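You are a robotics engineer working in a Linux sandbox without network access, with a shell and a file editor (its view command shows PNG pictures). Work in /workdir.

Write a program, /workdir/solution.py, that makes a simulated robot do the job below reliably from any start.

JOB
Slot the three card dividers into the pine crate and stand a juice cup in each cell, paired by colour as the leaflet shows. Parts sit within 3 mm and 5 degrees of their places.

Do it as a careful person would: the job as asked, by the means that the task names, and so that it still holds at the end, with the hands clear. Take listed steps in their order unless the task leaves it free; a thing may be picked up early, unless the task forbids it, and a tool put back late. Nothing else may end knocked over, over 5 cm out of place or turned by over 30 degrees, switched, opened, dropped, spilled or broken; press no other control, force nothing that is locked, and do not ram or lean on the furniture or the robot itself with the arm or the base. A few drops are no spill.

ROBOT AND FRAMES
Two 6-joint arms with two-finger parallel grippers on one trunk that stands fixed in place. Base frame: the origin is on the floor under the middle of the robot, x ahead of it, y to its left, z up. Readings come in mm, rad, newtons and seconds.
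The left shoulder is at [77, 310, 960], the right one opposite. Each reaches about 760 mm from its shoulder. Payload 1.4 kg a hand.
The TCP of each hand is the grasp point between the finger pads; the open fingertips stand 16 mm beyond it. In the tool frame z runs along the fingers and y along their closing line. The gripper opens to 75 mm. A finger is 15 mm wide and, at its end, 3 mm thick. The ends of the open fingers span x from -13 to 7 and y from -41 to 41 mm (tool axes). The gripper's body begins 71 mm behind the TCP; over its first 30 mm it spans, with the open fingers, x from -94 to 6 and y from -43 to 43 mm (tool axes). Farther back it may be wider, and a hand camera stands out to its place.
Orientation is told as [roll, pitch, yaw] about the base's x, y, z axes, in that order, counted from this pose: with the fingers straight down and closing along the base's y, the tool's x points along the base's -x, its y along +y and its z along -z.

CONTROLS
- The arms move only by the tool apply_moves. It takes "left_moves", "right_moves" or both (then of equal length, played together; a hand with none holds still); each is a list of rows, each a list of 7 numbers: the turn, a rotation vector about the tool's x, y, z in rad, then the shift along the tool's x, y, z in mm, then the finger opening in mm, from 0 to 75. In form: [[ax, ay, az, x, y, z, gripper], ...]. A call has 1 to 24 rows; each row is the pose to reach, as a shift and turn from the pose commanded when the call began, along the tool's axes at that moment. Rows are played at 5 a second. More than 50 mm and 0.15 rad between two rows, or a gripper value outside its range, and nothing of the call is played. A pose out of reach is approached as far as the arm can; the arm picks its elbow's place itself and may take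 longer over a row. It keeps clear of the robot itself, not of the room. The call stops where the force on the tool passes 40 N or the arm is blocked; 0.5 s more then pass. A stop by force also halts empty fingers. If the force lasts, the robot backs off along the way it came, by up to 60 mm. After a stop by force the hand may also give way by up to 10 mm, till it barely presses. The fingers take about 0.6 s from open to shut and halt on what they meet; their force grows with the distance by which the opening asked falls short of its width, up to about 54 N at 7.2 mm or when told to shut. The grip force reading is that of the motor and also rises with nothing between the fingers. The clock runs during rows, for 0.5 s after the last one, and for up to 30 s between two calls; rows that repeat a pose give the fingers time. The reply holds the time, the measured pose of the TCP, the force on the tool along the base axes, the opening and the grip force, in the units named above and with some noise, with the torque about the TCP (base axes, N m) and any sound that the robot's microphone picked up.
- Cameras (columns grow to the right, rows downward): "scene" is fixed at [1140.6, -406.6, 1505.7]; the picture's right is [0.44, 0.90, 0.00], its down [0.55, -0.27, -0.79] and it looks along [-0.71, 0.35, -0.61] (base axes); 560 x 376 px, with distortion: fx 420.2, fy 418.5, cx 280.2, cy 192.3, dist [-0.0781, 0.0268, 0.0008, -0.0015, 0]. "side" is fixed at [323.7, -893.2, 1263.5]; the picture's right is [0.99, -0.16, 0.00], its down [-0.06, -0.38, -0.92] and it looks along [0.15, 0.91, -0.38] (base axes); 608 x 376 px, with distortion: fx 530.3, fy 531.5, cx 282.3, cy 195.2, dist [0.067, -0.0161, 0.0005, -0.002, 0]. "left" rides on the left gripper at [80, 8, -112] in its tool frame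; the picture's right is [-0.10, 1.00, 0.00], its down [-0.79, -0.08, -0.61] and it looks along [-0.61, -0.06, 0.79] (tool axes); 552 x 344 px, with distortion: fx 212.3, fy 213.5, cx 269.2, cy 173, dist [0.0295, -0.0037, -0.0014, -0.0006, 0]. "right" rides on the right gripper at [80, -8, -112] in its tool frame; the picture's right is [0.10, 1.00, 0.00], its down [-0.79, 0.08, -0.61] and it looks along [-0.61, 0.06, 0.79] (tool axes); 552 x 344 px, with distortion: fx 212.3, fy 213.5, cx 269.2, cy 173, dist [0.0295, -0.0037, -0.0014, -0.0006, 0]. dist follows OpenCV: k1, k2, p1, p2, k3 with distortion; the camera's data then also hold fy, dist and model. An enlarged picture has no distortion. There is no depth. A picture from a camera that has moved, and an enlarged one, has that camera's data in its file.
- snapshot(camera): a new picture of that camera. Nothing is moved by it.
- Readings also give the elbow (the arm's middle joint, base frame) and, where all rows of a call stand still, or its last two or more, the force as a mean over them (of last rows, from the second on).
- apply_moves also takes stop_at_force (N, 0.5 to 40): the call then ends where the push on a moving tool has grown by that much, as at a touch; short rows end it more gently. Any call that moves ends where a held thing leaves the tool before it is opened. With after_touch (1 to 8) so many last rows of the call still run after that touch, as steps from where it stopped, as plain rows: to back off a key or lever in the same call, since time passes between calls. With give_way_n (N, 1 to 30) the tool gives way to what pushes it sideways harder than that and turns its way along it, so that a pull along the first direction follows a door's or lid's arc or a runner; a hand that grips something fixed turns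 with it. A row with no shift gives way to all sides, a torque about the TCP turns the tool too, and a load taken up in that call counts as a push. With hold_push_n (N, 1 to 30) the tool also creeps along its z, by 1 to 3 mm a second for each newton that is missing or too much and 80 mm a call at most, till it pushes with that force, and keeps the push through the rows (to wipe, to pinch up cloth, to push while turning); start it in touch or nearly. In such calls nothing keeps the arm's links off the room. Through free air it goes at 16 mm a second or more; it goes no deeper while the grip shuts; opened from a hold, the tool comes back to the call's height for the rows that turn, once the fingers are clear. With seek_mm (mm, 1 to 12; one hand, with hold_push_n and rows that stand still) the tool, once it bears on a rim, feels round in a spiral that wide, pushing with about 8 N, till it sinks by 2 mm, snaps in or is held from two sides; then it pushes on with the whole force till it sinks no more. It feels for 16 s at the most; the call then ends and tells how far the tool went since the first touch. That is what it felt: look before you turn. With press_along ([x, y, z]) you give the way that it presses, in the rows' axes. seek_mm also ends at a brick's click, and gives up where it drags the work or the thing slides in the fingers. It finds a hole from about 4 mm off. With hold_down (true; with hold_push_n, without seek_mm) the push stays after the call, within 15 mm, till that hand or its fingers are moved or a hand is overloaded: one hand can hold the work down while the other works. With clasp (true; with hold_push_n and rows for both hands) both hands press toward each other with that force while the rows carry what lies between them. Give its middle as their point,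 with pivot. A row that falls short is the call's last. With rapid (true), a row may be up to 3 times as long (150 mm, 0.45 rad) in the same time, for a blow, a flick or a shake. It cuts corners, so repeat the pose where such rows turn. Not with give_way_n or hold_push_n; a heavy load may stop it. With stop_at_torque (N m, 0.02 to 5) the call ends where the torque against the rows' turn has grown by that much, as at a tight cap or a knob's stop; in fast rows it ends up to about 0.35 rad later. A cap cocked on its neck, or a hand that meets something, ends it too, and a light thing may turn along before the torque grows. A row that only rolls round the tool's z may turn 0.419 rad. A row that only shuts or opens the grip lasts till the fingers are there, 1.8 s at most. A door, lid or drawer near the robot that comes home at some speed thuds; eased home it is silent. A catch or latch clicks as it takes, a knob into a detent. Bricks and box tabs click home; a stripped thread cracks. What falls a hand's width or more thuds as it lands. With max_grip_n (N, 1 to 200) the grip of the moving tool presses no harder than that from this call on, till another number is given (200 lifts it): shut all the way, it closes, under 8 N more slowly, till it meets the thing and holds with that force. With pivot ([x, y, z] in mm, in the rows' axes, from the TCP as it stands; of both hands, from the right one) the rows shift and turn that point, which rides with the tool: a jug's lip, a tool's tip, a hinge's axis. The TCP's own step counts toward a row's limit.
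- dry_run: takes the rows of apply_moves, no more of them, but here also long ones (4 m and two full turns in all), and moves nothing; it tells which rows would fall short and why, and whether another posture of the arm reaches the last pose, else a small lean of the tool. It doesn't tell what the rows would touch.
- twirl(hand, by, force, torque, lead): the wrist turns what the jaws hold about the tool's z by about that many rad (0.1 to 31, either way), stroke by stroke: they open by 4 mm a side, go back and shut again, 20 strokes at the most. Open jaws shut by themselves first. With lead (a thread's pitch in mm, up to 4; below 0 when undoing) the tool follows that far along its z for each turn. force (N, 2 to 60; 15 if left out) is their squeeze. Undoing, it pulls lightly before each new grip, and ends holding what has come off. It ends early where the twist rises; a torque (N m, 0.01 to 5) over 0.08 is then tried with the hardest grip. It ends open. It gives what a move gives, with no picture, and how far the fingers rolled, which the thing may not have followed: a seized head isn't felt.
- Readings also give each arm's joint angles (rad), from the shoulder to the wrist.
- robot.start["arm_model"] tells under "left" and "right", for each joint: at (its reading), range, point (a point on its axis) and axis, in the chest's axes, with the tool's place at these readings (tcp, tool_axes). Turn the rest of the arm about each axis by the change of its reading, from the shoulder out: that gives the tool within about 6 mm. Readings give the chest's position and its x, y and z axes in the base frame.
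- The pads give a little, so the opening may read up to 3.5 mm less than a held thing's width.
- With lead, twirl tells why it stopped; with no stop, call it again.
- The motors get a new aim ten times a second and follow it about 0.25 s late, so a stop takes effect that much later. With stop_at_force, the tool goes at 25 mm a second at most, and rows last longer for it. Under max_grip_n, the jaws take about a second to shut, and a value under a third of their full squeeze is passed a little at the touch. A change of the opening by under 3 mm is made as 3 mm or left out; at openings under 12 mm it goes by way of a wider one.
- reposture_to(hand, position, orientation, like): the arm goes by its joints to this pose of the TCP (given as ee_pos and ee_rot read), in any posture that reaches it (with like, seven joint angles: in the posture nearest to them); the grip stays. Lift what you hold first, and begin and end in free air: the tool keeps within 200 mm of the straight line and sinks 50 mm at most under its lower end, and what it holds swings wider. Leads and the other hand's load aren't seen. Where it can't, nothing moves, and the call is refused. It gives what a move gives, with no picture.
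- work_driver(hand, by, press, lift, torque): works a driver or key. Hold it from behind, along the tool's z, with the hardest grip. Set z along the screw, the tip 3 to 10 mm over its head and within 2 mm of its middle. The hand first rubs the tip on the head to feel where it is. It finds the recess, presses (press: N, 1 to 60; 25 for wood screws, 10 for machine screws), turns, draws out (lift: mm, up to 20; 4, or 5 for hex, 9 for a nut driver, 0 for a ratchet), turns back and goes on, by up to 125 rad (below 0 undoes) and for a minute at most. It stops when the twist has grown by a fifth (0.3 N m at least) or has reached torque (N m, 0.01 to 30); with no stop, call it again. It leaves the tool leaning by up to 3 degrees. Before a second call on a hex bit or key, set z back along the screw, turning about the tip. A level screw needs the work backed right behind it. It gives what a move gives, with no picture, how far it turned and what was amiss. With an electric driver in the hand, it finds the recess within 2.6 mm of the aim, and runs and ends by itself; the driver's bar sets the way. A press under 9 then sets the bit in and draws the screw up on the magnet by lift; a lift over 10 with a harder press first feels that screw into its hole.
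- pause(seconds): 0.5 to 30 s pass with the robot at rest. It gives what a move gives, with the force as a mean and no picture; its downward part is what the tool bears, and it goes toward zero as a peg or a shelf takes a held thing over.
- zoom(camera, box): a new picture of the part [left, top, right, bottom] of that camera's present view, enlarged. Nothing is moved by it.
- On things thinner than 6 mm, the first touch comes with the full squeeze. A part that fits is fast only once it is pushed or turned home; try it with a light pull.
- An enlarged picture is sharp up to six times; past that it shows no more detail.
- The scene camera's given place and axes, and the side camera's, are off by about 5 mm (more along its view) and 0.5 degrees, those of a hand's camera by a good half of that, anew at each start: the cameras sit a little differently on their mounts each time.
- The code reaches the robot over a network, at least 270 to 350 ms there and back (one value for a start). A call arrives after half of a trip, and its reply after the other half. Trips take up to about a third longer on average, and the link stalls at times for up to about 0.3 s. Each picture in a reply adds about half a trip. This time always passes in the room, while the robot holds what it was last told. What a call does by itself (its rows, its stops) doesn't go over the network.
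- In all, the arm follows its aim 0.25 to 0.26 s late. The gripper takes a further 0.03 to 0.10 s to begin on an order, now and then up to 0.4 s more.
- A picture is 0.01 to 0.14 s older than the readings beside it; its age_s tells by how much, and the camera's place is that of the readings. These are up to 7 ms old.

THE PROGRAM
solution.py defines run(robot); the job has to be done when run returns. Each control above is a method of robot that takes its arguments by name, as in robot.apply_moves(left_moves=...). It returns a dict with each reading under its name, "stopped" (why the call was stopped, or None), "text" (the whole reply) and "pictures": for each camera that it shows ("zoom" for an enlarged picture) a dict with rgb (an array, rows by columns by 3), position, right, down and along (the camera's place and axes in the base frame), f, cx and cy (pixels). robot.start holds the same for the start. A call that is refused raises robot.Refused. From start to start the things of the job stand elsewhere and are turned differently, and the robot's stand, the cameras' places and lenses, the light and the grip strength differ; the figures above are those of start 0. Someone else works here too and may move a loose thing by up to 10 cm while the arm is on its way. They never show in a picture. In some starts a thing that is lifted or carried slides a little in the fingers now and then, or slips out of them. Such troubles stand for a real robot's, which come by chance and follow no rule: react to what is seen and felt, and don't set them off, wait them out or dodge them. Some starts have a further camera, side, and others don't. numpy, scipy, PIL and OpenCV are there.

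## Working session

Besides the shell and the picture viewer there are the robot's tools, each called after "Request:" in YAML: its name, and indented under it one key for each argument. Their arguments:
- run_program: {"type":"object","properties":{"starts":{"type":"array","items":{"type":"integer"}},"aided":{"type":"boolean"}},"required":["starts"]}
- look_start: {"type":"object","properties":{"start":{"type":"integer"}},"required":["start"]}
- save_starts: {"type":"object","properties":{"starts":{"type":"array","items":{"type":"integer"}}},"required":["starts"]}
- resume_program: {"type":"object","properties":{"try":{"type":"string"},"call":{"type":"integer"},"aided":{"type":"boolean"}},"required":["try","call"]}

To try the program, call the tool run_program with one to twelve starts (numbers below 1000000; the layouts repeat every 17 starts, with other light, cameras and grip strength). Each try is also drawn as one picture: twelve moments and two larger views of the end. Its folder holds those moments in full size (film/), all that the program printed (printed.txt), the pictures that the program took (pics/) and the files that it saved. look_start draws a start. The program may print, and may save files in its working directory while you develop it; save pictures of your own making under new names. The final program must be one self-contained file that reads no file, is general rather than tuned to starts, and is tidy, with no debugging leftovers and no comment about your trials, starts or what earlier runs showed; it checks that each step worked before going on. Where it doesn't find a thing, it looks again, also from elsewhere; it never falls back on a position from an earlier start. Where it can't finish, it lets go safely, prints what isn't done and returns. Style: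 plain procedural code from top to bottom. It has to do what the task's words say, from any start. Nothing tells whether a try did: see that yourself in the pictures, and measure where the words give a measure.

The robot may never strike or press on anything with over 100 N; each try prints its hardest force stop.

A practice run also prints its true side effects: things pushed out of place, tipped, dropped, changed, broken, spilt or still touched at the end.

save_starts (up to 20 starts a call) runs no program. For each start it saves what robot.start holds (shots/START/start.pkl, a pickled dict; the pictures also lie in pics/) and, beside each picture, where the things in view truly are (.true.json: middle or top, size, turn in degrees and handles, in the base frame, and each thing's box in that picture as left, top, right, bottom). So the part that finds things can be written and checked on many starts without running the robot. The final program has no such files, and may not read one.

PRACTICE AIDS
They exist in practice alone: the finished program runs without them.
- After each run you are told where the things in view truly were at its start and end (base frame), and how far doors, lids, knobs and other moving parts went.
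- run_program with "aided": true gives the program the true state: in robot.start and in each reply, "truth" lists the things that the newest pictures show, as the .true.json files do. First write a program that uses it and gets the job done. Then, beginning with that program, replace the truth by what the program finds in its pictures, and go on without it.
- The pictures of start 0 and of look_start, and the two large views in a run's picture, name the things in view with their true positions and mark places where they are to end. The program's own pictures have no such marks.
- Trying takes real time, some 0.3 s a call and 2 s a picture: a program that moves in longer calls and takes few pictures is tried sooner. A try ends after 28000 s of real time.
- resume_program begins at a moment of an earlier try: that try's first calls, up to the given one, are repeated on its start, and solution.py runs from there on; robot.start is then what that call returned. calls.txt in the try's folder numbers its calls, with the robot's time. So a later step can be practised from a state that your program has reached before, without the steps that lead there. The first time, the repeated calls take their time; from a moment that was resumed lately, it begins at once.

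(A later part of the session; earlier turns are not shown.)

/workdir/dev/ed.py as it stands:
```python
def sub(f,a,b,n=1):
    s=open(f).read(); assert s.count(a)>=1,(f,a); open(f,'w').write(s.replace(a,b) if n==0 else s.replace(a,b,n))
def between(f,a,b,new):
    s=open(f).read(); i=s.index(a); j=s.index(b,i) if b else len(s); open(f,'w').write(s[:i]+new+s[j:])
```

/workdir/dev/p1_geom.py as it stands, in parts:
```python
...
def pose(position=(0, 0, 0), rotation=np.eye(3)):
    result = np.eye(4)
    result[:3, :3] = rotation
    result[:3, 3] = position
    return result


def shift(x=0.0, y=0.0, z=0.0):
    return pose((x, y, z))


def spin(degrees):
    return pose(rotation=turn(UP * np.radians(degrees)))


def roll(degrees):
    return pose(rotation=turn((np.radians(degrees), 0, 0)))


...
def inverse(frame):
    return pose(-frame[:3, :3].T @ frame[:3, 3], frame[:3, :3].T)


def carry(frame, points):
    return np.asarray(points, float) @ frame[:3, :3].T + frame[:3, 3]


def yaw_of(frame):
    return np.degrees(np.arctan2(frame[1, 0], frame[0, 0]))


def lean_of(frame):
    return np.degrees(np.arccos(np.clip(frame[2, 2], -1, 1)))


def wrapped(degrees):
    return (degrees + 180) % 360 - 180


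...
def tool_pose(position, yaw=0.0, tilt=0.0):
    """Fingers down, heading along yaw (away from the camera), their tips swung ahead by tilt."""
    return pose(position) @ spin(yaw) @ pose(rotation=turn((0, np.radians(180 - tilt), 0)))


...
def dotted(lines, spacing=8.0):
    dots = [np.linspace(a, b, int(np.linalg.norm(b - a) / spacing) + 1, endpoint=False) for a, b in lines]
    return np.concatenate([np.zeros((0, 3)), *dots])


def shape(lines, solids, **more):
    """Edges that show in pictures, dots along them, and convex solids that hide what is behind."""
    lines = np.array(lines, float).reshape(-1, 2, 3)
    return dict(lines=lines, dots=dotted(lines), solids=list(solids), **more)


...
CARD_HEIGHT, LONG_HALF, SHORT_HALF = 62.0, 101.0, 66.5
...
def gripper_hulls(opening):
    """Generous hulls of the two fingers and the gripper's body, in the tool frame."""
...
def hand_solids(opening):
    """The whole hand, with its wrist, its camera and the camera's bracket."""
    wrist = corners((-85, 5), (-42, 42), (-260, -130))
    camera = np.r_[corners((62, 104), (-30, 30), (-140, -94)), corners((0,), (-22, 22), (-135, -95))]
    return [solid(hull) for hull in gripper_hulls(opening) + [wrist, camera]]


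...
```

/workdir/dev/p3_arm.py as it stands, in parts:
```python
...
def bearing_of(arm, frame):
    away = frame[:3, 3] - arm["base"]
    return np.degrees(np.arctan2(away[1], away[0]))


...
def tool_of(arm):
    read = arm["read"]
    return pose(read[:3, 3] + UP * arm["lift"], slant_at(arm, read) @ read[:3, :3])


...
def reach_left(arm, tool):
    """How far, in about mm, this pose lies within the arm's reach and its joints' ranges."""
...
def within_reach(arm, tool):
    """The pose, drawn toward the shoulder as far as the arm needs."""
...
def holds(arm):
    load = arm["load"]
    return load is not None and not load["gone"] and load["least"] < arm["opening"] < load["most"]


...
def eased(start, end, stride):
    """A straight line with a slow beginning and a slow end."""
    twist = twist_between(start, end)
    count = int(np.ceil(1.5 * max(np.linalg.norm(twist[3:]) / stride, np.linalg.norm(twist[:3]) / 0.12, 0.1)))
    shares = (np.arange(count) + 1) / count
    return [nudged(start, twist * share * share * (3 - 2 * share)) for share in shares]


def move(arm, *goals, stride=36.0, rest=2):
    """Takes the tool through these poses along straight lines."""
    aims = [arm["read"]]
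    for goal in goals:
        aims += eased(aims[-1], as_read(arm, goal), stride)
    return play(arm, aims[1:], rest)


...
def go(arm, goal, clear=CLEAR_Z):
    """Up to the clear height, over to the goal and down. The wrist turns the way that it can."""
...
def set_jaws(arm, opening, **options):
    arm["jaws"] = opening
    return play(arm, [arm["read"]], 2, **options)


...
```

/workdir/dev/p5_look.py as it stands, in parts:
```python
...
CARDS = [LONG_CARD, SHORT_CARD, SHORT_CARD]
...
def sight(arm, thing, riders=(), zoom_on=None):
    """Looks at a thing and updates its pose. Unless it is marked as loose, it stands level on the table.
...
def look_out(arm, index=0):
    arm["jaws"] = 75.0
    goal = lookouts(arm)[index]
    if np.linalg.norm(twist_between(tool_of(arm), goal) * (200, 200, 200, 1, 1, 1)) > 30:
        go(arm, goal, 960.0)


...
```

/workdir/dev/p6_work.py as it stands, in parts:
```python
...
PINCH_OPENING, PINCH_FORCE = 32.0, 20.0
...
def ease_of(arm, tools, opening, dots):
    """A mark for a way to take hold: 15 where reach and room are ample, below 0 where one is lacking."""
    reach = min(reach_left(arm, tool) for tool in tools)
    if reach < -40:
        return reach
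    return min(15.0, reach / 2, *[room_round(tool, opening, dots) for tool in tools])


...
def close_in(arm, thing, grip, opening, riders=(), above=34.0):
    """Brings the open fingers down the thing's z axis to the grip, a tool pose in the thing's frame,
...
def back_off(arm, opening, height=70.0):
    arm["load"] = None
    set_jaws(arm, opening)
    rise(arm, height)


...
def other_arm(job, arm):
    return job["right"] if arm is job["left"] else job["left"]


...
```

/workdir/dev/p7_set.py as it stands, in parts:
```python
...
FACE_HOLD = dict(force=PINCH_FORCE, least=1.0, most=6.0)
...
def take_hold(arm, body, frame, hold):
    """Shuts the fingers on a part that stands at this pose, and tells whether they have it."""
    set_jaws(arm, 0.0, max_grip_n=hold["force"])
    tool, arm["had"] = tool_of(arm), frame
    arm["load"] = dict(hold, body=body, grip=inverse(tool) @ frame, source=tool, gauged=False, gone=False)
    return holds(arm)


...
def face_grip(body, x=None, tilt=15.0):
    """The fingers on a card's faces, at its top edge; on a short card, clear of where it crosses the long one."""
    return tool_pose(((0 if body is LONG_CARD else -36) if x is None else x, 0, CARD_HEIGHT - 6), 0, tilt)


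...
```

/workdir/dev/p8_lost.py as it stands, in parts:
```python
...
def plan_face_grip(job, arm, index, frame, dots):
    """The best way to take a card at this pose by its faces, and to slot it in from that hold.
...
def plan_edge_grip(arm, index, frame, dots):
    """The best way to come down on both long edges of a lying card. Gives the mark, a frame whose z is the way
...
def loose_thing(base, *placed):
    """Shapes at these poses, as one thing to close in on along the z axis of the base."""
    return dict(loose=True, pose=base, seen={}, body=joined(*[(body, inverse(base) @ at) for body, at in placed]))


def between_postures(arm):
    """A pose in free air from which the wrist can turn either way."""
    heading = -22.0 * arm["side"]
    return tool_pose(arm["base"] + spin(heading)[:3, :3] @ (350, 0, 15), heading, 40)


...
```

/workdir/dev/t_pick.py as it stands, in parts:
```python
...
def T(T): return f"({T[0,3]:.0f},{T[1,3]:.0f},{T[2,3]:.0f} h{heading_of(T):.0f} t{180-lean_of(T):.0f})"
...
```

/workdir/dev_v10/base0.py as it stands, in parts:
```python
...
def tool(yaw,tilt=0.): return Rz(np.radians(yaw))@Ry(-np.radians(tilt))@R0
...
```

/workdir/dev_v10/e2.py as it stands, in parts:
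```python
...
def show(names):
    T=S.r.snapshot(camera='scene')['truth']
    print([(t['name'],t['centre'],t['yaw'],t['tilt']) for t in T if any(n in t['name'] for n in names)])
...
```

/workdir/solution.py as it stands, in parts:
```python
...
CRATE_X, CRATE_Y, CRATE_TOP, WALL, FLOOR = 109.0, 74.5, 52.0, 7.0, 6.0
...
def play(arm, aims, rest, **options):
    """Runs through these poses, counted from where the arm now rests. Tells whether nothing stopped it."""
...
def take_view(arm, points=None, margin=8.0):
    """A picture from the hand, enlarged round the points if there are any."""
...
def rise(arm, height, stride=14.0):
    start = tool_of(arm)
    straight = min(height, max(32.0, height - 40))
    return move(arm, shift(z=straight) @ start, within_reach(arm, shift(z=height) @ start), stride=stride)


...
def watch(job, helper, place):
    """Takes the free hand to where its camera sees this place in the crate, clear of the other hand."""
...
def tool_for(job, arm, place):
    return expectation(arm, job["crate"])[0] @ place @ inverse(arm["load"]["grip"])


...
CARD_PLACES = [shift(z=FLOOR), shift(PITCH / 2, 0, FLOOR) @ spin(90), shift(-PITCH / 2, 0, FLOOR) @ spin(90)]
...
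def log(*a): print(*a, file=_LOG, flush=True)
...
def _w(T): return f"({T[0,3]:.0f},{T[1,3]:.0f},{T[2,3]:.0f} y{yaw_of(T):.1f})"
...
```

```bash
cd /workdir && cat dev/t_pick.py; cat build.sh mk.sh; cat dev/ed.py; cat dev/tools.py; ls dev; ls runs
```

```text
from t_long import *
def T(T): return f"({T[0,3]:.0f},{T[1,3]:.0f},{T[2,3]:.0f} h{heading_of(T):.0f} t{180-lean_of(T):.0f})"
fs=sorted(glob.glob('/workdir/runs/013_*/drop*.pkl'),key=lambda s:(int(s.split('start')[1].split('/')[0]),s))
cache=pickle.load(open('/tmp/drops.pkl','rb')) if os.path.exists('/tmp/drops.pkl') else {}
for f in fs:
    d=pickle.load(open(f,'rb')); tag=f.split('start')[1].replace('/drop','.')[:-4]; k=d['k']
    job=offline_job(0); job['crate']['pose']=d['crate']; job['rack']['pose']=d['rack']
    for c in job['cards'][:k+1]: c['slot']=None
    job['rack']['body']=rack_shape(job['cards'])
    anchor=job['crate' if d['kind']=='crate' else 'rack']; A=anchor['pose']
    if tag not in cache:
        views=[]
        for v in d['views']:
            v=relog(v); piv=pose(carry(inverse(A),v['pose'][:3,3]-(0,0,100)))
            fit=best_fit([v],anchor['body'],A,[(doubt(3,7,piv)+doubt((.1,.1,3),(6,6,.1)))*s for s in (1,2.5)],(),anchor['patches'](v))
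            v['pose']=A@inverse(fit['pose'])@v['pose']; views.append(v)
        cache[tag]=max([spot_card(views,CARDS[k],d['at'],r,[(anchor['body'],A)]) for r in (30,45,75)],key=lambda f:f['merit']); pickle.dump(cache,open('/tmp/drops.pkl','wb'))
    frame=cache[tag]['pose']; arm=job['left']; dots=dots_around(job,None); t0=time.time()
    faces=lean_of(frame)<48
    ease,base,grip=plan_face_grip(job,arm,k,frame,dots) if faces else plan_edge_grip(arm,k,frame,dots)
    tool=base@grip
    s=f"{tag} {d['kind']} m{cache[tag]['merit']:.2f} lean{lean_of(frame):.0f} {'face' if faces else 'edge'} ease {ease:.1f} reach {reach_left(arm,tool):.0f} {T(tool)} x{(inverse(frame)@tool)[0,3]:.0f}"
    if not faces:
        giver,taker=arm,job['right']; to_tool=inverse(frame)@tool@shift(z=14)
        hand=[carry(to_tool,h) for h in gripper_hulls(62)]; hd=dotted([(a,b) for h in hand for a in h for b in h],10.)
        frames=[shift(385,0,885)@spin(y)@roll(l) for y in range(0,360,8) for l in range(-30,31,6)]
        fr=max(frames,key=lambda fr:min(reach_left(giver,fr@to_tool),70)-lean_of(fr)-0.3*abs(wrapped(2*(yaw_of(fr)-bearing_of(taker,fr)))))
        e,b,g=plan_face_grip(job,taker,k,fr,carry(fr,hd)); side=np.sign(carry(inverse(b)@fr@to_tool,(0,0,-100))[1])
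        mid=between_postures(giver); up=within_reach(giver,shift(z=930-tool[2,3])@tool); show=fr@to_tool
        pr=lambda a,x,y:min(reach_left(a,t) for t in eased(x,y,10))
        look=b@tool_pose((g[0,3],-side*65,115),side*35,15)
        s+=f" | show y{yaw_of(fr):.0f} l{lean_of(fr):.0f} r{reach_left(giver,show):.0f} paths {pr(giver,up,mid):.0f} {pr(giver,mid,show):.0f} {pr(giver,show,show@shift(z=-45)):.0f} {pr(giver,show@shift(z=-45),mid):.0f} taker {e:.1f} {T(g)} look {reach_left(taker,look):.0f} {reach_left(taker,b@shift(z=75)@g):.0f}"
    print(s,'%.0fs'%(time.time()-t0),flush=True)
#!/bin/sh
cd /workdir
if [ "$1" = final ]; then cat dev/p[1-9]_*.py > solution.py; else cat dev/p[1-9]_*.py dev/dbg.py > solution.py; fi
python3 -m pyflakes solution.py 2>/dev/null; python3 -c "import ast;ast.parse(open('solution.py').read())"
#!/bin/sh
# usage: mk.sh experiment  -> solution.py = parts + dbg + dev/x_<experiment>.py
cd /workdir
cat dev/p[1-9]_*.py dev/dbg.py dev/x_$1.py > solution.py
python3 -c "import ast;ast.parse(open('solution.py').read())"
def sub(f,a,b,n=1):
    s=open(f).read(); assert s.count(a)>=1,(f,a); open(f,'w').write(s.replace(a,b) if n==0 else s.replace(a,b,n))
def between(f,a,b,new):
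    s=open(f).read(); i=s.index(a); j=s.index(b,i) if b else len(s); open(f,'w').write(s[:i]+new+s[j:])
import sys,json,pickle,glob,time,os
sys.path.insert(0,'/workdir')
from mont import mont
def load_parts(g,*names):
    for n in names: exec(compile(open(f'/workdir/dev/{n}.py').read(),n,'exec'),g)
load_parts(globals(),*[os.path.basename(f)[:-3] for f in sorted(glob.glob('/workdir/dev/p[1-9]_*.py'))])
np.set_printoptions(suppress=True,precision=2,linewidth=200)
def loadpic(f):
    p=json.load(open(f[:-4]+'.json')); p['rgb']=cv2.imread(f)[:,:,::-1].copy(); return p
def draw(view,items,im=None,sc=1,col=(255,255,0),spacing=4):
    if im is None: im=cv2.resize(view['rgb'][:,:,::-1].copy(),None,fx=sc,fy=sc,interpolation=cv2.INTER_CUBIC)
    for k,(b,T) in enumerate(items):
        P,_=outline(view,b,T,items[:k]+items[k+1:],spacing)
        for u in (pixels_of(view,carry(T,P))+.5)*sc-.5:
            cv2.circle(im,(int(round(u[0])),int(round(u[1]))),0,col,-1)
    return im
def ray_to(view,u,T,axis,val):
    c=inverse(T)@view['pose']; d=c[:3,:3]@np.r_[(np.array(u)-view['centre'])/view['focal'],1]
    return c[:3,3]+d*(val-c[axis,3])/d[axis]

def relog(v):
    v=dict(v); v.pop('edges',None); v.pop('colours',None); v['log']=cv2.GaussianBlur(np.log(v['rgb'].astype(np.float32)+20),(0,0),0.7); return v
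base0.py
cal.py
cal2.py
cal3.py
cal4.py
cal5.py
dbg.py
e1.py
e2.py
e3.py
e4.py
e5.py
ed.py
l_drop.py
lay.py
p1_geom.py
p2_vis.py
p3_arm.py
p4_find.py
p5_look.py
p6_work.py
p7_set.py
p8_lost.py
p9_run.py
s_rel.py
t_drop.py
t_find.py
t_long.py
t_off.py
t_pick.py
t_plan.py
t_reach.py
tools.py
tv.py
vis0.py
x_drops.py
x_look9.py
x_pinch0.py
x_pinch9.py
002_start15
003_start15
004_start0
005_start15
006_start0
006_start1
006_start2
006_start3
006_start4
006_start5
006_start6
006_start7
007_start0
007_start4
008_start0
009_start1
009_start10
009_start16
009_start2
010_start11
010_start12
010_start13
010_start14
010_start15
010_start2
010_start3
010_start5
010_start6
010_start7
010_start8
010_start9
011_start9
012_start9
013_start0
013_start1
013_start10
013_start13
013_start16
013_start2
013_start3
013_start4
013_start5
013_start6
013_start7
013_start8
014_start0
```

View /workdir/start0/pics/000_scene.png

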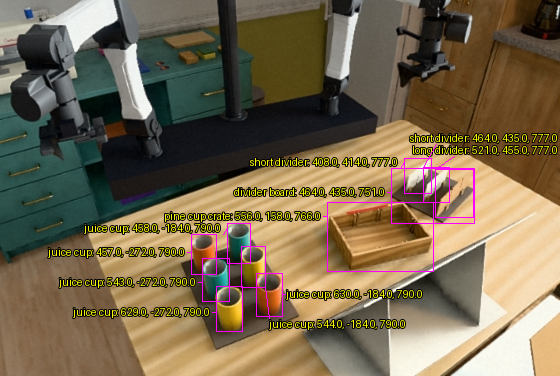

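```bash
cd /workdir/dev && cat t_long.py | head -40; cat x_drops.py; time python3 t_pick.py
```

```text
from tools import *
class R: pass
def offline_job(start):
    r=R(); r.start=pickle.load(open(f'/workdir/shots/{start}/start.pkl','rb')); return make_job(r)
def off_view(arm,f):
    view=make_view(loadpic(f)); arm['read']=view['pose']@inverse(arm['mount']); view['pose']=tool_of(arm)@arm['mount']; block_out(view,own_hulls(arm)); return view
def P(T): return f"({T[0,3]:.1f},{T[1,3]:.1f},{T[2,3]:.1f} r{np.degrees(turn_of(T))})"
if __name__=='__main__':
    job=offline_job(5); L,Rr=job['left'],job['right']; L['opening']=2.3
    def S(x): return turn(np.radians(x))
    L['slant']=S([-2.8,-5.1,0]); L['lift']=5.4; Rr['slant']=S([-.9,-1.1,0]); Rr['lift']=4.3
    grip=pose((19.3,.5,59.2),S([0,-164.4,-3.8]))
    ims=[]
    for a,b in ((101,102),(113,114),(122,123),(130,131),(136,137),(140,141)):
        own=off_view(L,f'/workdir/runs/010_start5/pics/{a}_zoom.png'); oth=off_view(Rr,f'/workdir/runs/010_start5/pics/{b}_zoom.png')
        C=on_table(353,0,-90.7); place=inverse(C)@tool_of(L)@grip
        body=joined((CRATE,np.eye(4)),(screen(LONG_CARD),place))
        f1=best_fit([own],body,C,[posture_doubt(L,C,.4)],(),crate_patches(own))
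        C2=on_table(349,-18,-92); place=inverse(f1['pose'])@tool_of(L)@grip; tool=inverse(f1['pose'])@tool_of(L); hand=shape([],hand_solids(2.3))
        body=joined((CRATE,np.eye(4)),(screen(LONG_CARD),place),(hand,tool))
        f2=best_fit([oth],body,C2,[posture_doubt(Rr,C2,.4)],(),crate_patches(oth))
        own['pose']=inverse(f1['pose'])@own['pose']; oth['pose']=inverse(f2['pose'])@oth['pose']
        oth['own']+=[pl@inverse(tool)@oth['pose'] for pl in hand['solids']]
        print(a,'crate',round(f1['match'],2),round(f2['match'],2),'sd own',np.sqrt(np.diag(f1['spread']))*[57,57,57,1,1,1],'sd oth',np.sqrt(np.diag(f2['spread']))*[57,57,57,1,1,1])
        print('  expected',P(place))
        H=[(CRATE,np.eye(4))]; piv=inverse(grip)
        for nm,sp in (('wide',doubt((2,9,2),(8,4,8),piv)),('w2',doubt((2,6,1),(5,1,5),piv)),('w3',doubt((2,6,1),(5,.5,5),piv))):
            fs=[locate([oth,own],LONG_CARD,place,sp,H) for _ in range(8)]
            print('  ',nm,np.array([f['match'] for f in fs]),P(max(fs,key=lambda f:f['match'])['pose']))
        sp=doubt((2,6,1),(5,1,5),piv); fs=[]
        for _ in range(8):
            f=locate([oth],LONG_CARD,place,sp,H); fs.append(locate([oth,own],LONG_CARD,f['pose'],f['spread']*2+doubt(.3,.5),H))
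        print('   staged',np.array([f['match'] for f in fs]),P(max(fs,key=lambda f:f['match'])['pose']))

import zlib
def _strip(v): return {k: x for k, x in v.items() if k not in ('log', 'edges', 'colours')}
def do_job(job):
    arm, rack, crate = job["left"], job["rack"], job["crate"]
    seed = zlib.crc32(str(arm["robot"].start["left_ee_pos"]).encode())
    rng = np.random.default_rng(seed)
    last = int(rng.integers(3))
    log('cwd', os.getcwd(), 'last', last)
    left, right = job["left"], job["right"]
    look_out(left); look_out(right)
    find(crate, (left, right)); find(rack, (left,))
    bring_crate(job, (left, right)); look_out(right)
    if "left" not in crate["seen"]: find(crate, (left,))
    kinds = list(rng.permutation(['table', 'crate']))
    for k in range(last + 1):
        take_card(job, k)
        kind = 'board' if k == last else kinds[k]
        if kind == 'board':
            rise(arm, rng.uniform(10, 70))
        else:
            tool = tool_for(job, arm, shift(z=90) @ CARD_PLACES[k])
            if kind == 'table':
                tool = pose((rng.uniform(260, 330), rng.uniform(230, 300), 900), tool_of(arm)[:3, :3])
            go(arm, tool, 900)
        at = tool_of(arm) @ arm["load"]["grip"]
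        arm["jaws"] = 8.0; play(arm, [arm["read"]], 5); arm["load"] = None
        arm["jaws"] = 75.0
        views = []
        spot = np.r_[at[:2, 3], TABLE_Z]
        for swing in (-45, 0, 45):
            heading = bearing_of(arm, at) + swing
            tool = within_reach(arm, tool_pose(spot + UP * 230 - spin(heading)[:3, 0] * 50, heading, 5))
            go(arm, tool, 960)
            v = take_view(arm, spot + corners(np.linspace(-150, 150, 7), np.linspace(-150, 150, 7), (0,)))
            views.append(_strip(v))
        truth = _TRUTH['now']
        log('DROP', k, kind, _w(at), [t for t in truth if 'divider' in t['name']])
        pickle.dump(dict(views=views, at=at, k=k, kind=kind, truth=truth, rack=rack["pose"], crate=crate["pose"]), open(f'drop{k}.pkl', 'wb'))
0.0 table m0.45 lean90 edge ease 9.0 reach 83 (227,230,767 h-70 t0) x-2 | show y40 l12 r81 paths 83 81 51 51 taker 8.6 (-58,0,56 h0 t15) look 42 49 0s
0.1 board m0.68 lean87 edge ease 8.6 reach 55 (494,459,787 h-70 t0) x-15 | show y-136 l12 r79 paths 2 71 36 36 taker -6.4 (-36,0,56 h0 t28) look 9 76 0s
1.0 table m0.54 lean89 edge ease 9.0 reach 117 (279,262,765 h-72 t0) x-3 | show y40 l12 r87 paths 99 87 49 49 taker 8.6 (-58,0,56 h0 t15) look 42 49 0s
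1.1 board m0.74 lean81 edge ease 1.7 reach 137 (392,467,787 h108 t0) x-9 | show y40 l6 r77 paths 74 66 33 32 taker 8.2 (36,0,56 h0 t28) look -73 25 0s
2.0 table m0.57 lean89 edge ease 9.0 reach 110 (281,283,767 h67 t0) x-4 | show y-136 l12 r72 paths 97 65 31 30 taker 7.6 (58,0,56 h0 t28) look -73 3 0s
2.1 crate m0.72 lean28 face ease 9.0 reach 71 (274,-46,842 h-4 t1) x-36 0s
2.2 board m0.72 lean90 edge ease 8.6 reach 19 (547,295,787 h-113 t0) x-9 | show y48 l12 r71 paths 9 71 39 39 taker 8.3 (36,0,56 h0 t28) look -85 16 0s
3.0 board m0.51 lean111 edge ease 9.0 reach 41 (478,551,767 h-70 t0) x-3 | show y-112 l30 r73 paths 3 73 62 65 taker -2.3 (-58,0,56 h0 t28) look -194 -66 0s
4.0 crate m0.66 lean77 edge ease -3.7 reach 155 (321,105,815 h-88 t0) x-95 | show y40 l0 r70 paths 87 56 30 22 taker 9.8 (0,0,56 h0 t15) look -2 -2 0s
4.1 board m0.61 lean2 face ease 10.0 reach 60 (489,291,804 h-101 t13) x-36 0s
5.0 table m0.50 lean1 face ease 10.0 reach 102 (299,293,798 h77 t15) x0 0s
5.1 board m0.75 lean8 face ease 10.0 reach 101 (466,323,817 h76 t7) x-36 0s
6.0 crate m0.60 lean14 face ease 10.0 reach 49 (381,7,824 h-86 t1) x0 0s
6.1 table m0.55 lean91 edge ease 8.6 reach 56 (251,222,769 h90 t0) x-9 | show y40 l18 r81 paths 58 69 38 37 taker 8.3 (36,0,56 h0 t28) look -79 26 0s
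6.2 board m0.51 lean4 face ease 10.0 reach 46 (515,289,798 h-90 t16) x-36 0s
7.0 crate m0.61 lean14 face ease 10.0 reach 90 (317,5,824 h-89 t1) x0 0s
7.1 board m0.53 lean73 edge ease 0.8 reach 104 (460,313,785 h-96 t0) x9 | show y40 l0 r100 paths 65 99 60 61 taker 9.0 (-36,0,56 h0 t28) look 35 78 0s
8.0 crate m0.70 lean15 face ease 10.0 reach 66 (347,-3,800 h-90 t21) x0 0s
8.1 board m0.68 lean1 face ease 10.0 reach 88 (488,289,803 h72 t15) x-36 0s
10.0 crate m0.64 lean129 edge ease -4.7 reach 45 (388,21,770 h-86 t20) x-6 | show y-96 l30 r57 paths 7 57 43 47 taker -102.4 (58,0,56 h0 t28) look -184 -114 0s
10.1 board m0.79 lean9 face ease 10.0 reach 99 (432,470,818 h106 t6) x-36 0s
13.0 table m0.66 lean0 face ease 10.0 reach 116 (308,307,796 h85 t15) x0 0s
13.1 crate m0.72 lean22 face ease 9.0 reach 64 (323,-37,836 h1 t6) x-36 0s
13.2 board m0.77 lean1 face ease 10.0 reach 166 (392,433,802 h85 t15) x-36 0s
16.0 board m0.52 lean1 face ease 10.0 reach 50 (534,293,799 h-78 t15) x0 0s
real	0m2.517s
user	0m2.716s
sys	0m0.122s
```

```bash
cd /workdir/dev && python3 - <<'E'
from ed import *
f='p8_lost.py'
between(f,'def plan_edge_grip','def loose_thing','''def plan_edge_grip(arm, index, frame, dots):
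    """The best way to come down on both long edges of a lying card, beside its slots and so that the other hand
    will have room. Gives the mark, a frame whose z is the way of approach and whose origin is at the height
    of the card's lower edge, and the grip just above that edge."""
    across = frame[:3, 2]
    slope = np.degrees(np.arcsin(across[2]))
    askew = np.clip(slope, -23, 23)
    axes = spin(np.degrees(np.arctan2(across[1], across[0])) - 90) @ roll(slope - askew)
    middle, sense = frame @ shift(z=CARD_HEIGHT / 2), np.sign(frame[:3, 0] @ axes[:3, 0])
    options = []
    for fault, ahead in enumerate((22, 32, 15, -32, 48, -48) if index else (8, -8, 55, -55, 72, -72, 88, -88)):
        for heading, way in ((0, sense), (180, -sense)):
            base = pose(carry(middle, (way * ahead, 0, 0))) @ axes @ shift(z=-31 * abs(np.sin(np.radians(askew))))
            for tilt in (0, 12):
                grip = tool_pose((0, 0, 7), heading, tilt) @ shift(3, 0, -16)
                tools = [base @ shift(z=z) @ grip for z in (-7, 30, 60)]
                options.append((min(ease_of(arm, tools, 75.0, dots), 9) - 0.5 * fault - 0.1 * tilt, base, grip))
    return max(options, key=lambda option: option[0])


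''')
between(f,'def hand_over','def recover_card','''def meeting_mark(giver, taker, frame):
    """A mark for showing the held card at this pose: both hands reach it, and it stands about upright."""
    shown = frame @ inverse(giver["load"]["grip"])
    askew = wrapped(yaw_of(frame) - bearing_of(taker, frame))
    base, grip = frame @ spin(180 * (abs(askew) > 90)), face_grip(giver["load"]["body"], 45)
    reach = [reach_left(giver, shown @ shift(z=z)) for z in (0, -45)] \\
        + [reach_left(taker, base @ shift(z=z) @ grip) for z in (0, 60)]
    return min(*reach, 35) - 0.6 * lean_of(frame) - 0.06 * abs(wrapped(2 * askew))


def plan_meeting(job, giver, index):
    """Gives the pose at which to show the card, the same turned the way of the other hand, and that hand's grip."""
    taker, to_tool = other_arm(job, giver), inverse(giver["load"]["grip"])
    frames = [shift(x, -y * giver["side"], 885) @ spin(yaw) @ roll(lean) for x in (340, 380) for y in (0, 35, 70)
              for yaw in range(0, 360, 10) for lean in range(-36, 37, 6)]
    frame = max(frames, key=lambda frame: meeting_mark(giver, taker, frame))
    dots = dotted([(a, b) for hull in gripper_hulls(CARD_HEIGHT) for a in hull for b in hull], 10.0)
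    return frame, *plan_face_grip(job, taker, index, frame, carry(frame @ to_tool, dots))[1:]


def hand_over(job, giver, index):
    """The hand that has the card by its edges shows it upright to the other, which takes it by its faces.
    Gives the hand that had the card last."""
    taker, body = other_arm(job, giver), CARDS[index]
    frame, base, grip = plan_meeting(job, giver, index)
    shown = frame @ inverse(giver["load"]["grip"])
    side = np.sign(carry(inverse(base) @ shown, (0, 0, -100))[1])
    look_out(taker)
    if not (go(giver, between_postures(giver), 930.0) and move(giver, shown, stride=24.0)):
        return giver
    for attempt in range(4):
        card = loose_thing(base, (body, frame), (shape([], hand_solids(CARD_HEIGHT)), shown))
        taker["jaws"] = 75.0
        go(taker, within_reach(taker, base @ tool_pose((-45, -side * 65, 115 + 10 * attempt), side * 35, 15)))
        if sight(taker, card) and close_in(taker, card, shift(y=side) @ grip, PINCH_OPENING) \\
                and take_hold(taker, body, card["pose"], FACE_HOLD):
            giver["load"] = None
            set_jaws(giver, 75.0)
            move(giver, tool_of(giver) @ shift(z=-45), between_postures(giver), stride=18.0)
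            return taker
        back_off(taker, PINCH_OPENING, 50.0)
        if not (set_jaws(giver, 0.0) and holds(giver)):
            look_out(taker)
            return giver
    raise RuntimeError("a divider could not be passed to the other hand")


''')
f='t_pick.py'
between(f,"        giver,taker=","    print(s",'''        giver,taker=arm,job['right']; to_tool=inverse(frame)@tool@shift(z=14); giver['load']=dict(body=CARDS[k],grip=inverse(to_tool))
        fr,b,g=plan_meeting(job,giver,k)
        hd=dotted([(a,b) for hull in gripper_hulls(CARD_HEIGHT) for a in hull for b in hull],10.0)
        e=plan_face_grip(job,taker,k,fr,carry(fr@to_tool,hd))[0]; side=np.sign(carry(inverse(b)@fr@to_tool,(0,0,-100))[1])
        mid=between_postures(giver); up=within_reach(giver,shift(z=930-tool[2,3])@tool); show=fr@to_tool
        pr=lambda a,x,y:min(reach_left(a,t) for t in eased(x,y,10))
        look=b@tool_pose((-45,-side*65,115),side*35,15)
        s+=f" | show ({fr[0,3]:.0f},{fr[1,3]:.0f}) y{yaw_of(fr):.0f} l{lean_of(fr):.0f} r{reach_left(giver,show):.0f} paths {pr(giver,up,mid):.0f} {pr(giver,mid,show):.0f} {pr(giver,show,show@shift(z=-45)):.0f} {pr(giver,show@shift(z=-45),mid):.0f} taker {e:.1f} {T(g)} look {reach_left(taker,look):.0f} {reach_left(taker,b@shift(z=75)@g):.0f}"
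''')
E
python3 t_pick.py | grep edge
```

```text
0.0 table m0.45 lean90 edge ease 9.0 reach 90 (229,222,767 h-70 t0) x6 | show (340,-70) y40 l12 r80 paths 90 80 55 55 taker 8.6 (-58,0,56 h0 t15) look 49 68 1s
0.1 board m0.68 lean87 edge ease 8.2 reach 50 (506,427,787 h-70 t0) x19 | show (340,-70) y-140 l6 r53 paths 4 53 34 35 taker 9.3 (36,0,56 h0 t15) look 58 36 1s
1.0 table m0.54 lean89 edge ease 9.0 reach 23 (279,264,765 h108 t0) x-5 | show (340,-70) y40 l12 r94 paths 24 75 63 53 taker 8.6 (58,0,56 h0 t15) look 49 18 1s
1.1 board m0.74 lean81 edge ease 2.1 reach 134 (389,477,787 h108 t0) x-19 | show (340,-70) y40 l0 r54 paths 73 54 36 36 taker 9.3 (36,0,56 h0 t15) look 64 37 1s
2.0 table m0.57 lean89 edge ease 9.0 reach 114 (284,290,767 h67 t0) x4 | show (340,-70) y-140 l12 r93 paths 97 73 61 50 taker 8.6 (58,0,56 h0 t15) look 49 18 1s
2.2 board m0.72 lean90 edge ease 8.6 reach 25 (543,286,787 h-113 t0) x-19 | show (340,-70) y40 l12 r91 paths 5 74 67 53 taker 9.3 (36,0,56 h0 t15) look 49 35 1s
3.0 board m0.51 lean111 edge ease 8.5 reach 40 (475,558,767 h-70 t0) x-11 | show (380,-70) y-160 l30 r74 paths 2 72 55 55 taker 8.6 (58,0,56 h0 t15) look 76 26 1s
4.0 crate m0.66 lean77 edge ease -4.6 reach 155 (321,105,815 h-88 t0) x-95 | show (340,-70) y40 l0 r63 paths 87 63 53 42 taker 10.0 (0,0,56 h0 t15) look 64 62 1s
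6.1 table m0.55 lean91 edge ease 9.0 reach 62 (251,232,769 h90 t0) x-19 | show (340,-70) y40 l12 r78 paths 62 74 66 53 taker 9.3 (36,0,56 h0 t15) look 49 35 1s
7.1 board m0.53 lean73 edge ease 1.2 reach 111 (459,303,785 h-96 t0) x19 | show (340,-70) y40 l0 r106 paths 65 99 63 63 taker 9.0 (-36,0,56 h0 t28) look 64 122 1s
10.0 crate m0.64 lean129 edge ease -4.7 reach 40 (388,13,770 h-86 t20) x2 | show (380,-70) y-160 l30 r64 paths 3 49 50 37 taker 8.6 (58,0,56 h0 t15) look 76 26 1s
```

```bash
cd /workdir/dev && python3 - <<'E'
from ed import *
sub('p8_lost.py','''    frames = [shift(x, -y * giver["side"], 885) @ spin(yaw) @ roll(lean) for x in (340, 380) for y in (0, 35, 70)
              for yaw in range(0, 360, 10) for lean in range(-36, 37, 6)]''','''    frames = [shift(x, -65 * giver["side"], 885) @ spin(yaw) @ roll(lean)
              for x in (340, 380) for yaw in range(0, 360, 10) for lean in range(-36, 37, 6)]''')
E
cat > x_lose.py <<'E'

import zlib
_take_card = take_card; _RNG = [None]; _KINDS = []
def take_card(job, card):
    arm = _take_card(job, card); rng = _RNG[0]
    if not holds(arm) or not _KINDS: return arm
    kind = _KINDS.pop(0); k = len(job['cards_in'])
    if kind == 'none': return arm
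    if kind in ('board', 'boardflat'):
        rise(arm, rng.uniform(10, 70) if kind == 'board' else 60)
    else:
        tool = tool_for(job, arm, shift(z=90) @ CARD_PLACES[k])
        if kind == 'table':
            tool = pose((rng.uniform(260, 330), rng.uniform(230, 300), 900), tool_of(arm)[:3, :3])
        go(arm, tool, 900)
    if kind in ('table', 'boardflat'):
        move(arm, tool_of(arm) @ roll(rng.choice([-25, 25])))
    at = tool_of(arm) @ arm["load"]["grip"]
    arm["jaws"] = 8.0; play(arm, [arm["read"]], 5); arm["jaws"] = 0.0; play(arm, [arm["read"]], 5)
    log('DROP', k, kind, _w(at), 'holds', holds(arm), arm['opening'])
    return arm
def stand_cups(job):
    watch(job, job['left'], shift(z=FLOOR)); take_view(job['left'])
_do_job = do_job
def do_job(job):
    seed = zlib.crc32(str(job['left']["robot"].start["left_ee_pos"]).encode()) + SEED
    rng = _RNG[0] = np.random.default_rng(seed)
    kinds = ['none', rng.choice(['board', 'boardflat']), rng.choice(['table', 'table', 'boardflat', 'crate'])]
    _KINDS.extend(rng.permutation(kinds)); log('KINDS', _KINDS)
    _do_job(job)
SEED = 1
E
cd .. && ./mk.sh lose && python3 -m pyflakes solution.py
```

```text
python3.13: No module named pyflakes
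```

Request:
run_program:
  starts: [0,1,2,3,4,5,9,14]
  aided: true

```text
start 0: the program ran to its end; ended at 472 s after 230 calls; force stops 0; side effects: none; picture: runs/015_start0/film.png
truly, at the start (base frame, mm): pine cup crate middle [556.0, 158.0, 766.0], turned -100.0 degrees; long divider middle [521.0, 455.0, 777.0], turned -70.0 degrees; short divider middle [408.0, 414.0, 777.0], turned -70.0 degrees; short divider middle [464.0, 435.0, 777.0], turned -70.0 degrees; juice cup middle [543.0, -272.0, 790.0], turned -90.0 degrees; juice cup middle [458.0, -184.0, 790.0], turned -90.0 degrees; juice cup middle [629.0, -272.0, 790.0], turned -90.0 degrees; juice cup middle [544.0, -184.0, 790.0], turned -90.0 degrees; juice cup middle [457.0, -272.0, 790.0], turned -90.0 degrees; juice cup middle [630.0, -184.0, 790.0], turned -90.0 degrees; divider board middle [464.0, 435.0, 751.0], turned -70.0 degrees
truly, at the end (base frame, mm): pine cup crate middle [335.0, 3.0, 766.0], turned -90.0 degrees; long divider middle [335.0, 2.0, 777.0], turned -90.0 degrees; short divider middle [446.0, 432.0, 744.0], turned -70.0 degrees; short divider middle [451.0, 439.0, 741.0], turned -70.0 degrees; juice cup middle [543.0, -272.0, 790.0], turned -90.0 degrees; juice cup middle [458.0, -184.0, 790.0], turned -90.0 degrees; juice cup middle [629.0, -272.0, 790.0], turned -90.0 degrees; juice cup middle [544.0, -184.0, 790.0], turned -90.0 degrees; juice cup middle [457.0, -272.0, 790.0], turned -90.0 degrees; juice cup middle [630.0, -184.0, 790.0], turned -90.0 degrees; divider board middle [389.0, 36.0, 808.0], turned 0.0 degrees; cup board middle [544.0, -228.0, 743.0], turned -90.0 degrees
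Not done: a divider could not be passed to the other hand. Not in the crate: first short divider, second short divider, teal cup, yellow cup, orange cup, teal cup, yellow cup, orange cup.

start 1: the program ran to its end; ended at 467 s after 194 calls; force stops 0; side effects: none; picture: runs/015_start1/film.png
truly, at the start (base frame, mm): pine cup crate middle [526.0, 204.0, 766.0], turned -62.0 degrees; long divider middle [473.0, 473.0, 777.0], turned -72.0 degrees; short divider middle [359.0, 436.0, 777.0], turned -72.0 degrees; short divider middle [416.0, 454.0, 777.0], turned -72.0 degrees; juice cup middle [577.0, -231.0, 790.0], turned -87.0 degrees; juice cup middle [487.0, -148.0, 790.0], turned -87.0 degrees; juice cup middle [663.0, -227.0, 790.0], turned -87.0 degrees; juice cup middle [573.0, -143.0, 790.0], turned -87.0 degrees; juice cup middle [491.0, -235.0, 790.0], turned -87.0 degrees; juice cup middle [659.0, -139.0, 790.0], turned -87.0 degrees; divider board middle [416.0, 454.0, 751.0], turned -72.0 degrees
truly, at the end (base frame, mm): pine cup crate middle [347.0, 13.0, 766.0], turned -89.0 degrees; long divider middle [222.0, 229.0, 741.0], turned -77.0 degrees; short divider middle [363.0, 437.0, 777.0], turned -72.0 degrees; short divider middle [420.0, 456.0, 777.0], turned -72.0 degrees; juice cup middle [577.0, -231.0, 790.0], turned -87.0 degrees; juice cup middle [487.0, -148.0, 790.0], turned -87.0 degrees; juice cup middle [663.0, -227.0, 790.0], turned -87.0 degrees; juice cup middle [573.0, -143.0, 790.0], turned -87.0 degrees; juice cup middle [491.0, -235.0, 790.0], turned -87.0 degrees; juice cup middle [659.0, -139.0, 790.0], turned -87.0 degrees; divider board middle [420.0, 456.0, 751.0], turned -72.0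 degrees; cup board middle [575.0, -187.0, 743.0], turned -87.0 degrees
Not done: the long divider fell and could not be picked up. Not in the crate: long divider, first short divider, second short divider, teal cup, yellow cup, orange cup, teal cup, yellow cup, orange cup.

start 2: the program ran to its end; ended at 1188 s after 611 calls; force stops 0; side effects: none; picture: runs/015_start2/film.png
truly, at the start (base frame, mm): pine cup crate middle [544.0, -25.0, 766.0], turned -106.0 degrees; long divider middle [638.0, 305.0, 777.0], turned -107.0 degrees; short divider middle [524.0, 340.0, 777.0], turned -107.0 degrees; short divider middle [581.0, 323.0, 777.0], turned -107.0 degrees; juice cup middle [460.0, -432.0, 790.0], turned -109.0 degrees; juice cup middle [407.0, -321.0, 790.0], turned -109.0 degrees; juice cup middle [542.0, -460.0, 790.0], turned -109.0 degrees; juice cup middle [489.0, -349.0, 790.0], turned -109.0 degrees; juice cup middle [379.0, -404.0, 790.0], turned -109.0 degrees; juice cup middle [570.0, -377.0, 790.0], turned -109.0 degrees; divider board middle [581.0, 323.0, 751.0], turned -107.0 degrees; cup board middle [474.0, -391.0, 743.0], turned -109.0 degrees
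truly, at the end (base frame, mm): pine cup crate middle [346.0, -11.0, 766.0], turned -88.0 degrees; long divider middle [346.0, -11.0, 777.0], turned 92.0 degrees; short divider middle [346.0, 23.0, 777.0], turned 2.0 degrees; short divider middle [347.0, -46.0, 777.0], turned -178.0 degrees; juice cup middle [460.0, -432.0, 790.0], turned -109.0 degrees; juice cup middle [407.0, -321.0, 790.0], turned -109.0 degrees; juice cup middle [542.0, -460.0, 790.0], turned -109.0 degrees; juice cup middle [489.0, -349.0, 790.0], turned -109.0 degrees; juice cup middle [379.0, -404.0, 790.0], turned -109.0 degrees; juice cup middle [570.0, -377.0, 790.0], turned -109.0 degrees; cup board middle [474.0, -391.0, 743.0], turned -109.0 degrees; divider board middle [585.0, 296.0, 751.0], turned -108.0 degrees

start 3: the program ran to its end; ended at 948 s after 530 calls; force stops 0; side effects: none; picture: runs/015_start3/film.png
truly, at the start (base frame, mm): pine cup crate middle [512.0, 209.0, 766.0], turned -50.0 degrees; long divider middle [447.0, 532.0, 777.0], turned -68.0 degrees; short divider middle [336.0, 487.0, 777.0], turned -68.0 degrees; short divider middle [392.0, 510.0, 777.0], turned -68.0 degrees; juice cup middle [587.0, -208.0, 790.0], turned -82.0 degrees; juice cup middle [490.0, -132.0, 790.0], turned -82.0 degrees; juice cup middle [673.0, -196.0, 790.0], turned -82.0 degrees; juice cup middle [575.0, -121.0, 790.0], turned -82.0 degrees; juice cup middle [502.0, -219.0, 790.0], turned -82.0 degrees; juice cup middle [661.0, -109.0, 790.0], turned -82.0 degrees; divider board middle [392.0, 510.0, 751.0], turned -68.0 degrees
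truly, at the end (base frame, mm): pine cup crate middle [356.0, 18.0, 766.0], turned -84.0 degrees; long divider middle [357.0, 18.0, 777.0], turned -84.0 degrees; short divider middle [354.0, 52.0, 777.0], turned -174.0 degrees; short divider middle [360.0, -16.0, 777.0], turned -174.0 degrees; juice cup middle [587.0, -208.0, 790.0], turned -82.0 degrees; juice cup middle [490.0, -132.0, 790.0], turned -82.0 degrees; juice cup middle [673.0, -196.0, 790.0], turned -82.0 degrees; juice cup middle [575.0, -121.0, 790.0], turned -82.0 degrees; juice cup middle [502.0, -220.0, 790.0], turned -82.0 degrees; juice cup middle [660.0, -109.0, 790.0], turned -82.0 degrees; divider board middle [394.0, 510.0, 751.0], turned -67.0 degrees; cup board middle [581.0, -164.0, 743.0], turned -82.0 degrees

start 4: the program ran to its end; ended at 369 s after 153 calls; force stops 0; side effects: none; picture: runs/015_start4/film.png
truly, at the start (base frame, mm): pine cup crate middle [526.0, -94.0, 766.0], turned -93.0 degrees; long divider middle [653.0, 186.0, 777.0], turned -103.0 degrees; short divider middle [536.0, 213.0, 777.0], turned -103.0 degrees; short divider middle [594.0, 199.0, 777.0], turned -103.0 degrees; juice cup middle [416.0, -473.0, 790.0], turned -107.0 degrees; juice cup middle [360.0, -363.0, 790.0], turned -107.0 degrees; juice cup middle [498.0, -498.0, 790.0], turned -107.0 degrees; juice cup middle [442.0, -389.0, 790.0], turned -107.0 degrees; juice cup middle [334.0, -447.0, 790.0], turned -107.0 degrees; juice cup middle [525.0, -414.0, 790.0], turned -107.0 degrees; cup board middle [429.0, -431.0, 743.0], turned -107.0 degrees; divider board middle [594.0, 199.0, 751.0], turned -103.0 degrees
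truly, at the end (base frame, mm): pine cup crate middle [350.0, 4.0, 766.0], turned -92.0 degrees; long divider middle [583.0, 255.0, 745.0], turned -95.0 degrees; short divider middle [417.0, 287.0, 777.0], turned -102.0 degrees; short divider middle [476.0, 275.0, 777.0], turned -102.0 degrees; juice cup middle [416.0, -473.0, 790.0], turned -107.0 degrees; juice cup middle [360.0, -363.0, 790.0], turned -107.0 degrees; juice cup middle [498.0, -498.0, 790.0], turned -107.0 degrees; juice cup middle [442.0, -389.0, 790.0], turned -107.0 degrees; juice cup middle [334.0, -447.0, 790.0], turned -107.0 degrees; juice cup middle [525.0, -414.0, 790.0], turned -107.0 degrees; divider board middle [476.0, 275.0, 751.0], turned -102.0 degrees; cup board middle [429.0, -431.0, 743.0], turned -107.0 degrees
Not done: the long divider fell and could not be picked up. Not in the crate: long divider, first short divider, second short divider, teal cup, yellow cup, orange cup, teal cup, yellow cup, orange cup.

start 5: the program ran to its end; ended at 936 s after 491 calls; force stops 0; side effects: none; picture: runs/015_start5/film.png
truly, at the start (base frame, mm): pine cup crate middle [591.0, -4.0, 766.0], turned -99.0 degrees; long divider middle [636.0, 316.0, 777.0], turned -106.0 degrees; short divider middle [520.0, 349.0, 777.0], turned -106.0 degrees; short divider middle [578.0, 333.0, 777.0], turned -106.0 degrees; juice cup middle [461.0, -391.0, 790.0], turned -105.0 degrees; juice cup middle [401.0, -283.0, 790.0], turned -105.0 degrees; juice cup middle [544.0, -414.0, 790.0], turned -105.0 degrees; juice cup middle [484.0, -306.0, 790.0], turned -105.0 degrees; juice cup middle [378.0, -368.0, 790.0], turned -105.0 degrees; juice cup middle [567.0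, -329.0, 790.0], turned -105.0 degrees; divider board middle [578.0, 333.0, 751.0], turned -106.0 degrees; cup board middle [472.0, -349.0, 743.0], turned -105.0 degrees
truly, at the end (base frame, mm): pine cup crate middle [352.0, 0.0, 766.0], turned -91.0 degrees; long divider middle [352.0, -1.0, 777.0], turned 89.0 degrees; short divider middle [352.0, 34.0, 777.0], turned 179.0 degrees; short divider middle [352.0, -35.0, 777.0], turned 179.0 degrees; juice cup middle [461.0, -391.0, 790.0], turned -105.0 degrees; juice cup middle [401.0, -283.0, 790.0], turned -105.0 degrees; juice cup middle [544.0, -414.0, 790.0], turned -105.0 degrees; juice cup middle [484.0, -306.0, 790.0], turned -105.0 degrees; juice cup middle [378.0, -368.0, 790.0], turned -105.0 degrees; juice cup middle [567.0, -329.0, 790.0], turned -105.0 degrees; cup board middle [472.0, -349.0, 743.0], turned -105.0 degrees; divider board middle [564.0, 347.0, 751.0], turned -106.0 degrees

start 9: the program ran to its end; ended at 518 s after 271 calls; force stops 0; side effects: none; picture: runs/015_start9/film.png
truly, at the start (base frame, mm): pine cup crate middle [514.0, 232.0, 766.0], turned -74.0 degrees; long divider middle [479.0, 541.0, 777.0], turned -64.0 degrees; short divider middle [371.0, 489.0, 777.0], turned -64.0 degrees; short divider middle [425.0, 515.0, 777.0], turned -64.0 degrees; juice cup middle [586.0, -191.0, 790.0], turned -78.0 degrees; juice cup middle [483.0, -123.0, 790.0], turned -78.0 degrees; juice cup middle [670.0, -172.0, 790.0], turned -78.0 degrees; juice cup middle [567.0, -105.0, 790.0], turned -78.0 degrees; juice cup middle [502.0, -209.0, 790.0], turned -78.0 degrees; juice cup middle [651.0, -86.0, 790.0], turned -78.0 degrees; divider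 board middle [425.0, 515.0, 751.0], turned -64.0 degrees
truly, at the end (base frame, mm): pine cup crate middle [352.0, 23.0, 766.0], turned -88.0 degrees; long divider middle [352.0, 23.0, 777.0], turned 92.0 degrees; short divider middle [351.0, 58.0, 777.0], turned 2.0 degrees; short divider middle [354.0, -11.0, 777.0], turned 2.0 degrees; juice cup middle [586.0, -191.0, 790.0], turned -78.0 degrees; juice cup middle [483.0, -123.0, 790.0], turned -78.0 degrees; juice cup middle [670.0, -172.0, 790.0], turned -78.0 degrees; juice cup middle [567.0, -105.0, 790.0], turned -78.0 degrees; juice cup middle [502.0, -209.0, 790.0], turned -78.0 degrees; juice cup middle [651.0, -86.0, 790.0], turned -78.0 degrees; divider board middle [426.0, 516.0, 751.0], turned -65.0 degrees; cup board middle [577.0, -148.0, 743.0], turned -78.0 degrees

start 14: the program ran to its end; ended at 1695 s after 838 calls; force stops 0; side effects: none; picture: runs/015_start14/film.png
truly, at the start (base frame, mm): pine cup crate middle [532.0, -113.0, 766.0], turned -100.0 degrees; long divider middle [642.0, 283.0, 777.0], turned -99.0 degrees; short divider middle [523.0, 302.0, 777.0], turned -99.0 degrees; short divider middle [583.0, 292.0, 777.0], turned -99.0 degrees; juice cup middle [442.0, -439.0, 790.0], turned -103.0 degrees; juice cup middle [378.0, -333.0, 790.0], turned -103.0 degrees; juice cup middle [525.0, -458.0, 790.0], turned -103.0 degrees; juice cup middle [461.0, -353.0, 790.0], turned -103.0 degrees; juice cup middle [358.0, -419.0, 790.0], turned -103.0 degrees; juice cup middle [545.0, -372.0, 790.0], turned -103.0 degrees; cup board middle [451.0, -396.0, 743.0], turned -103.0 degrees
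truly, at the end (base frame, mm): pine cup crate middle [345.0, 2.0, 766.0], turned -88.0 degrees; long divider middle [345.0, 1.0, 777.0], turned 92.0 degrees; short divider middle [344.0, 36.0, 777.0], turned 2.0 degrees; short divider middle [346.0, -33.0, 777.0], turned -178.0 degrees; juice cup middle [442.0, -439.0, 790.0], turned -103.0 degrees; juice cup middle [378.0, -333.0, 790.0], turned -103.0 degrees; juice cup middle [525.0, -458.0, 790.0], turned -103.0 degrees; juice cup middle [461.0, -353.0, 790.0], turned -103.0 degrees; juice cup middle [358.0, -419.0, 790.0], turned -103.0 degrees; juice cup middle [545.0, -372.0, 790.0], turned -103.0 degrees; cup board middle [451.0, -396.0, 743.0], turned -103.0 degrees; divider board middle [573.0, 289.0, 751.0], turned -100.0 degrees
```

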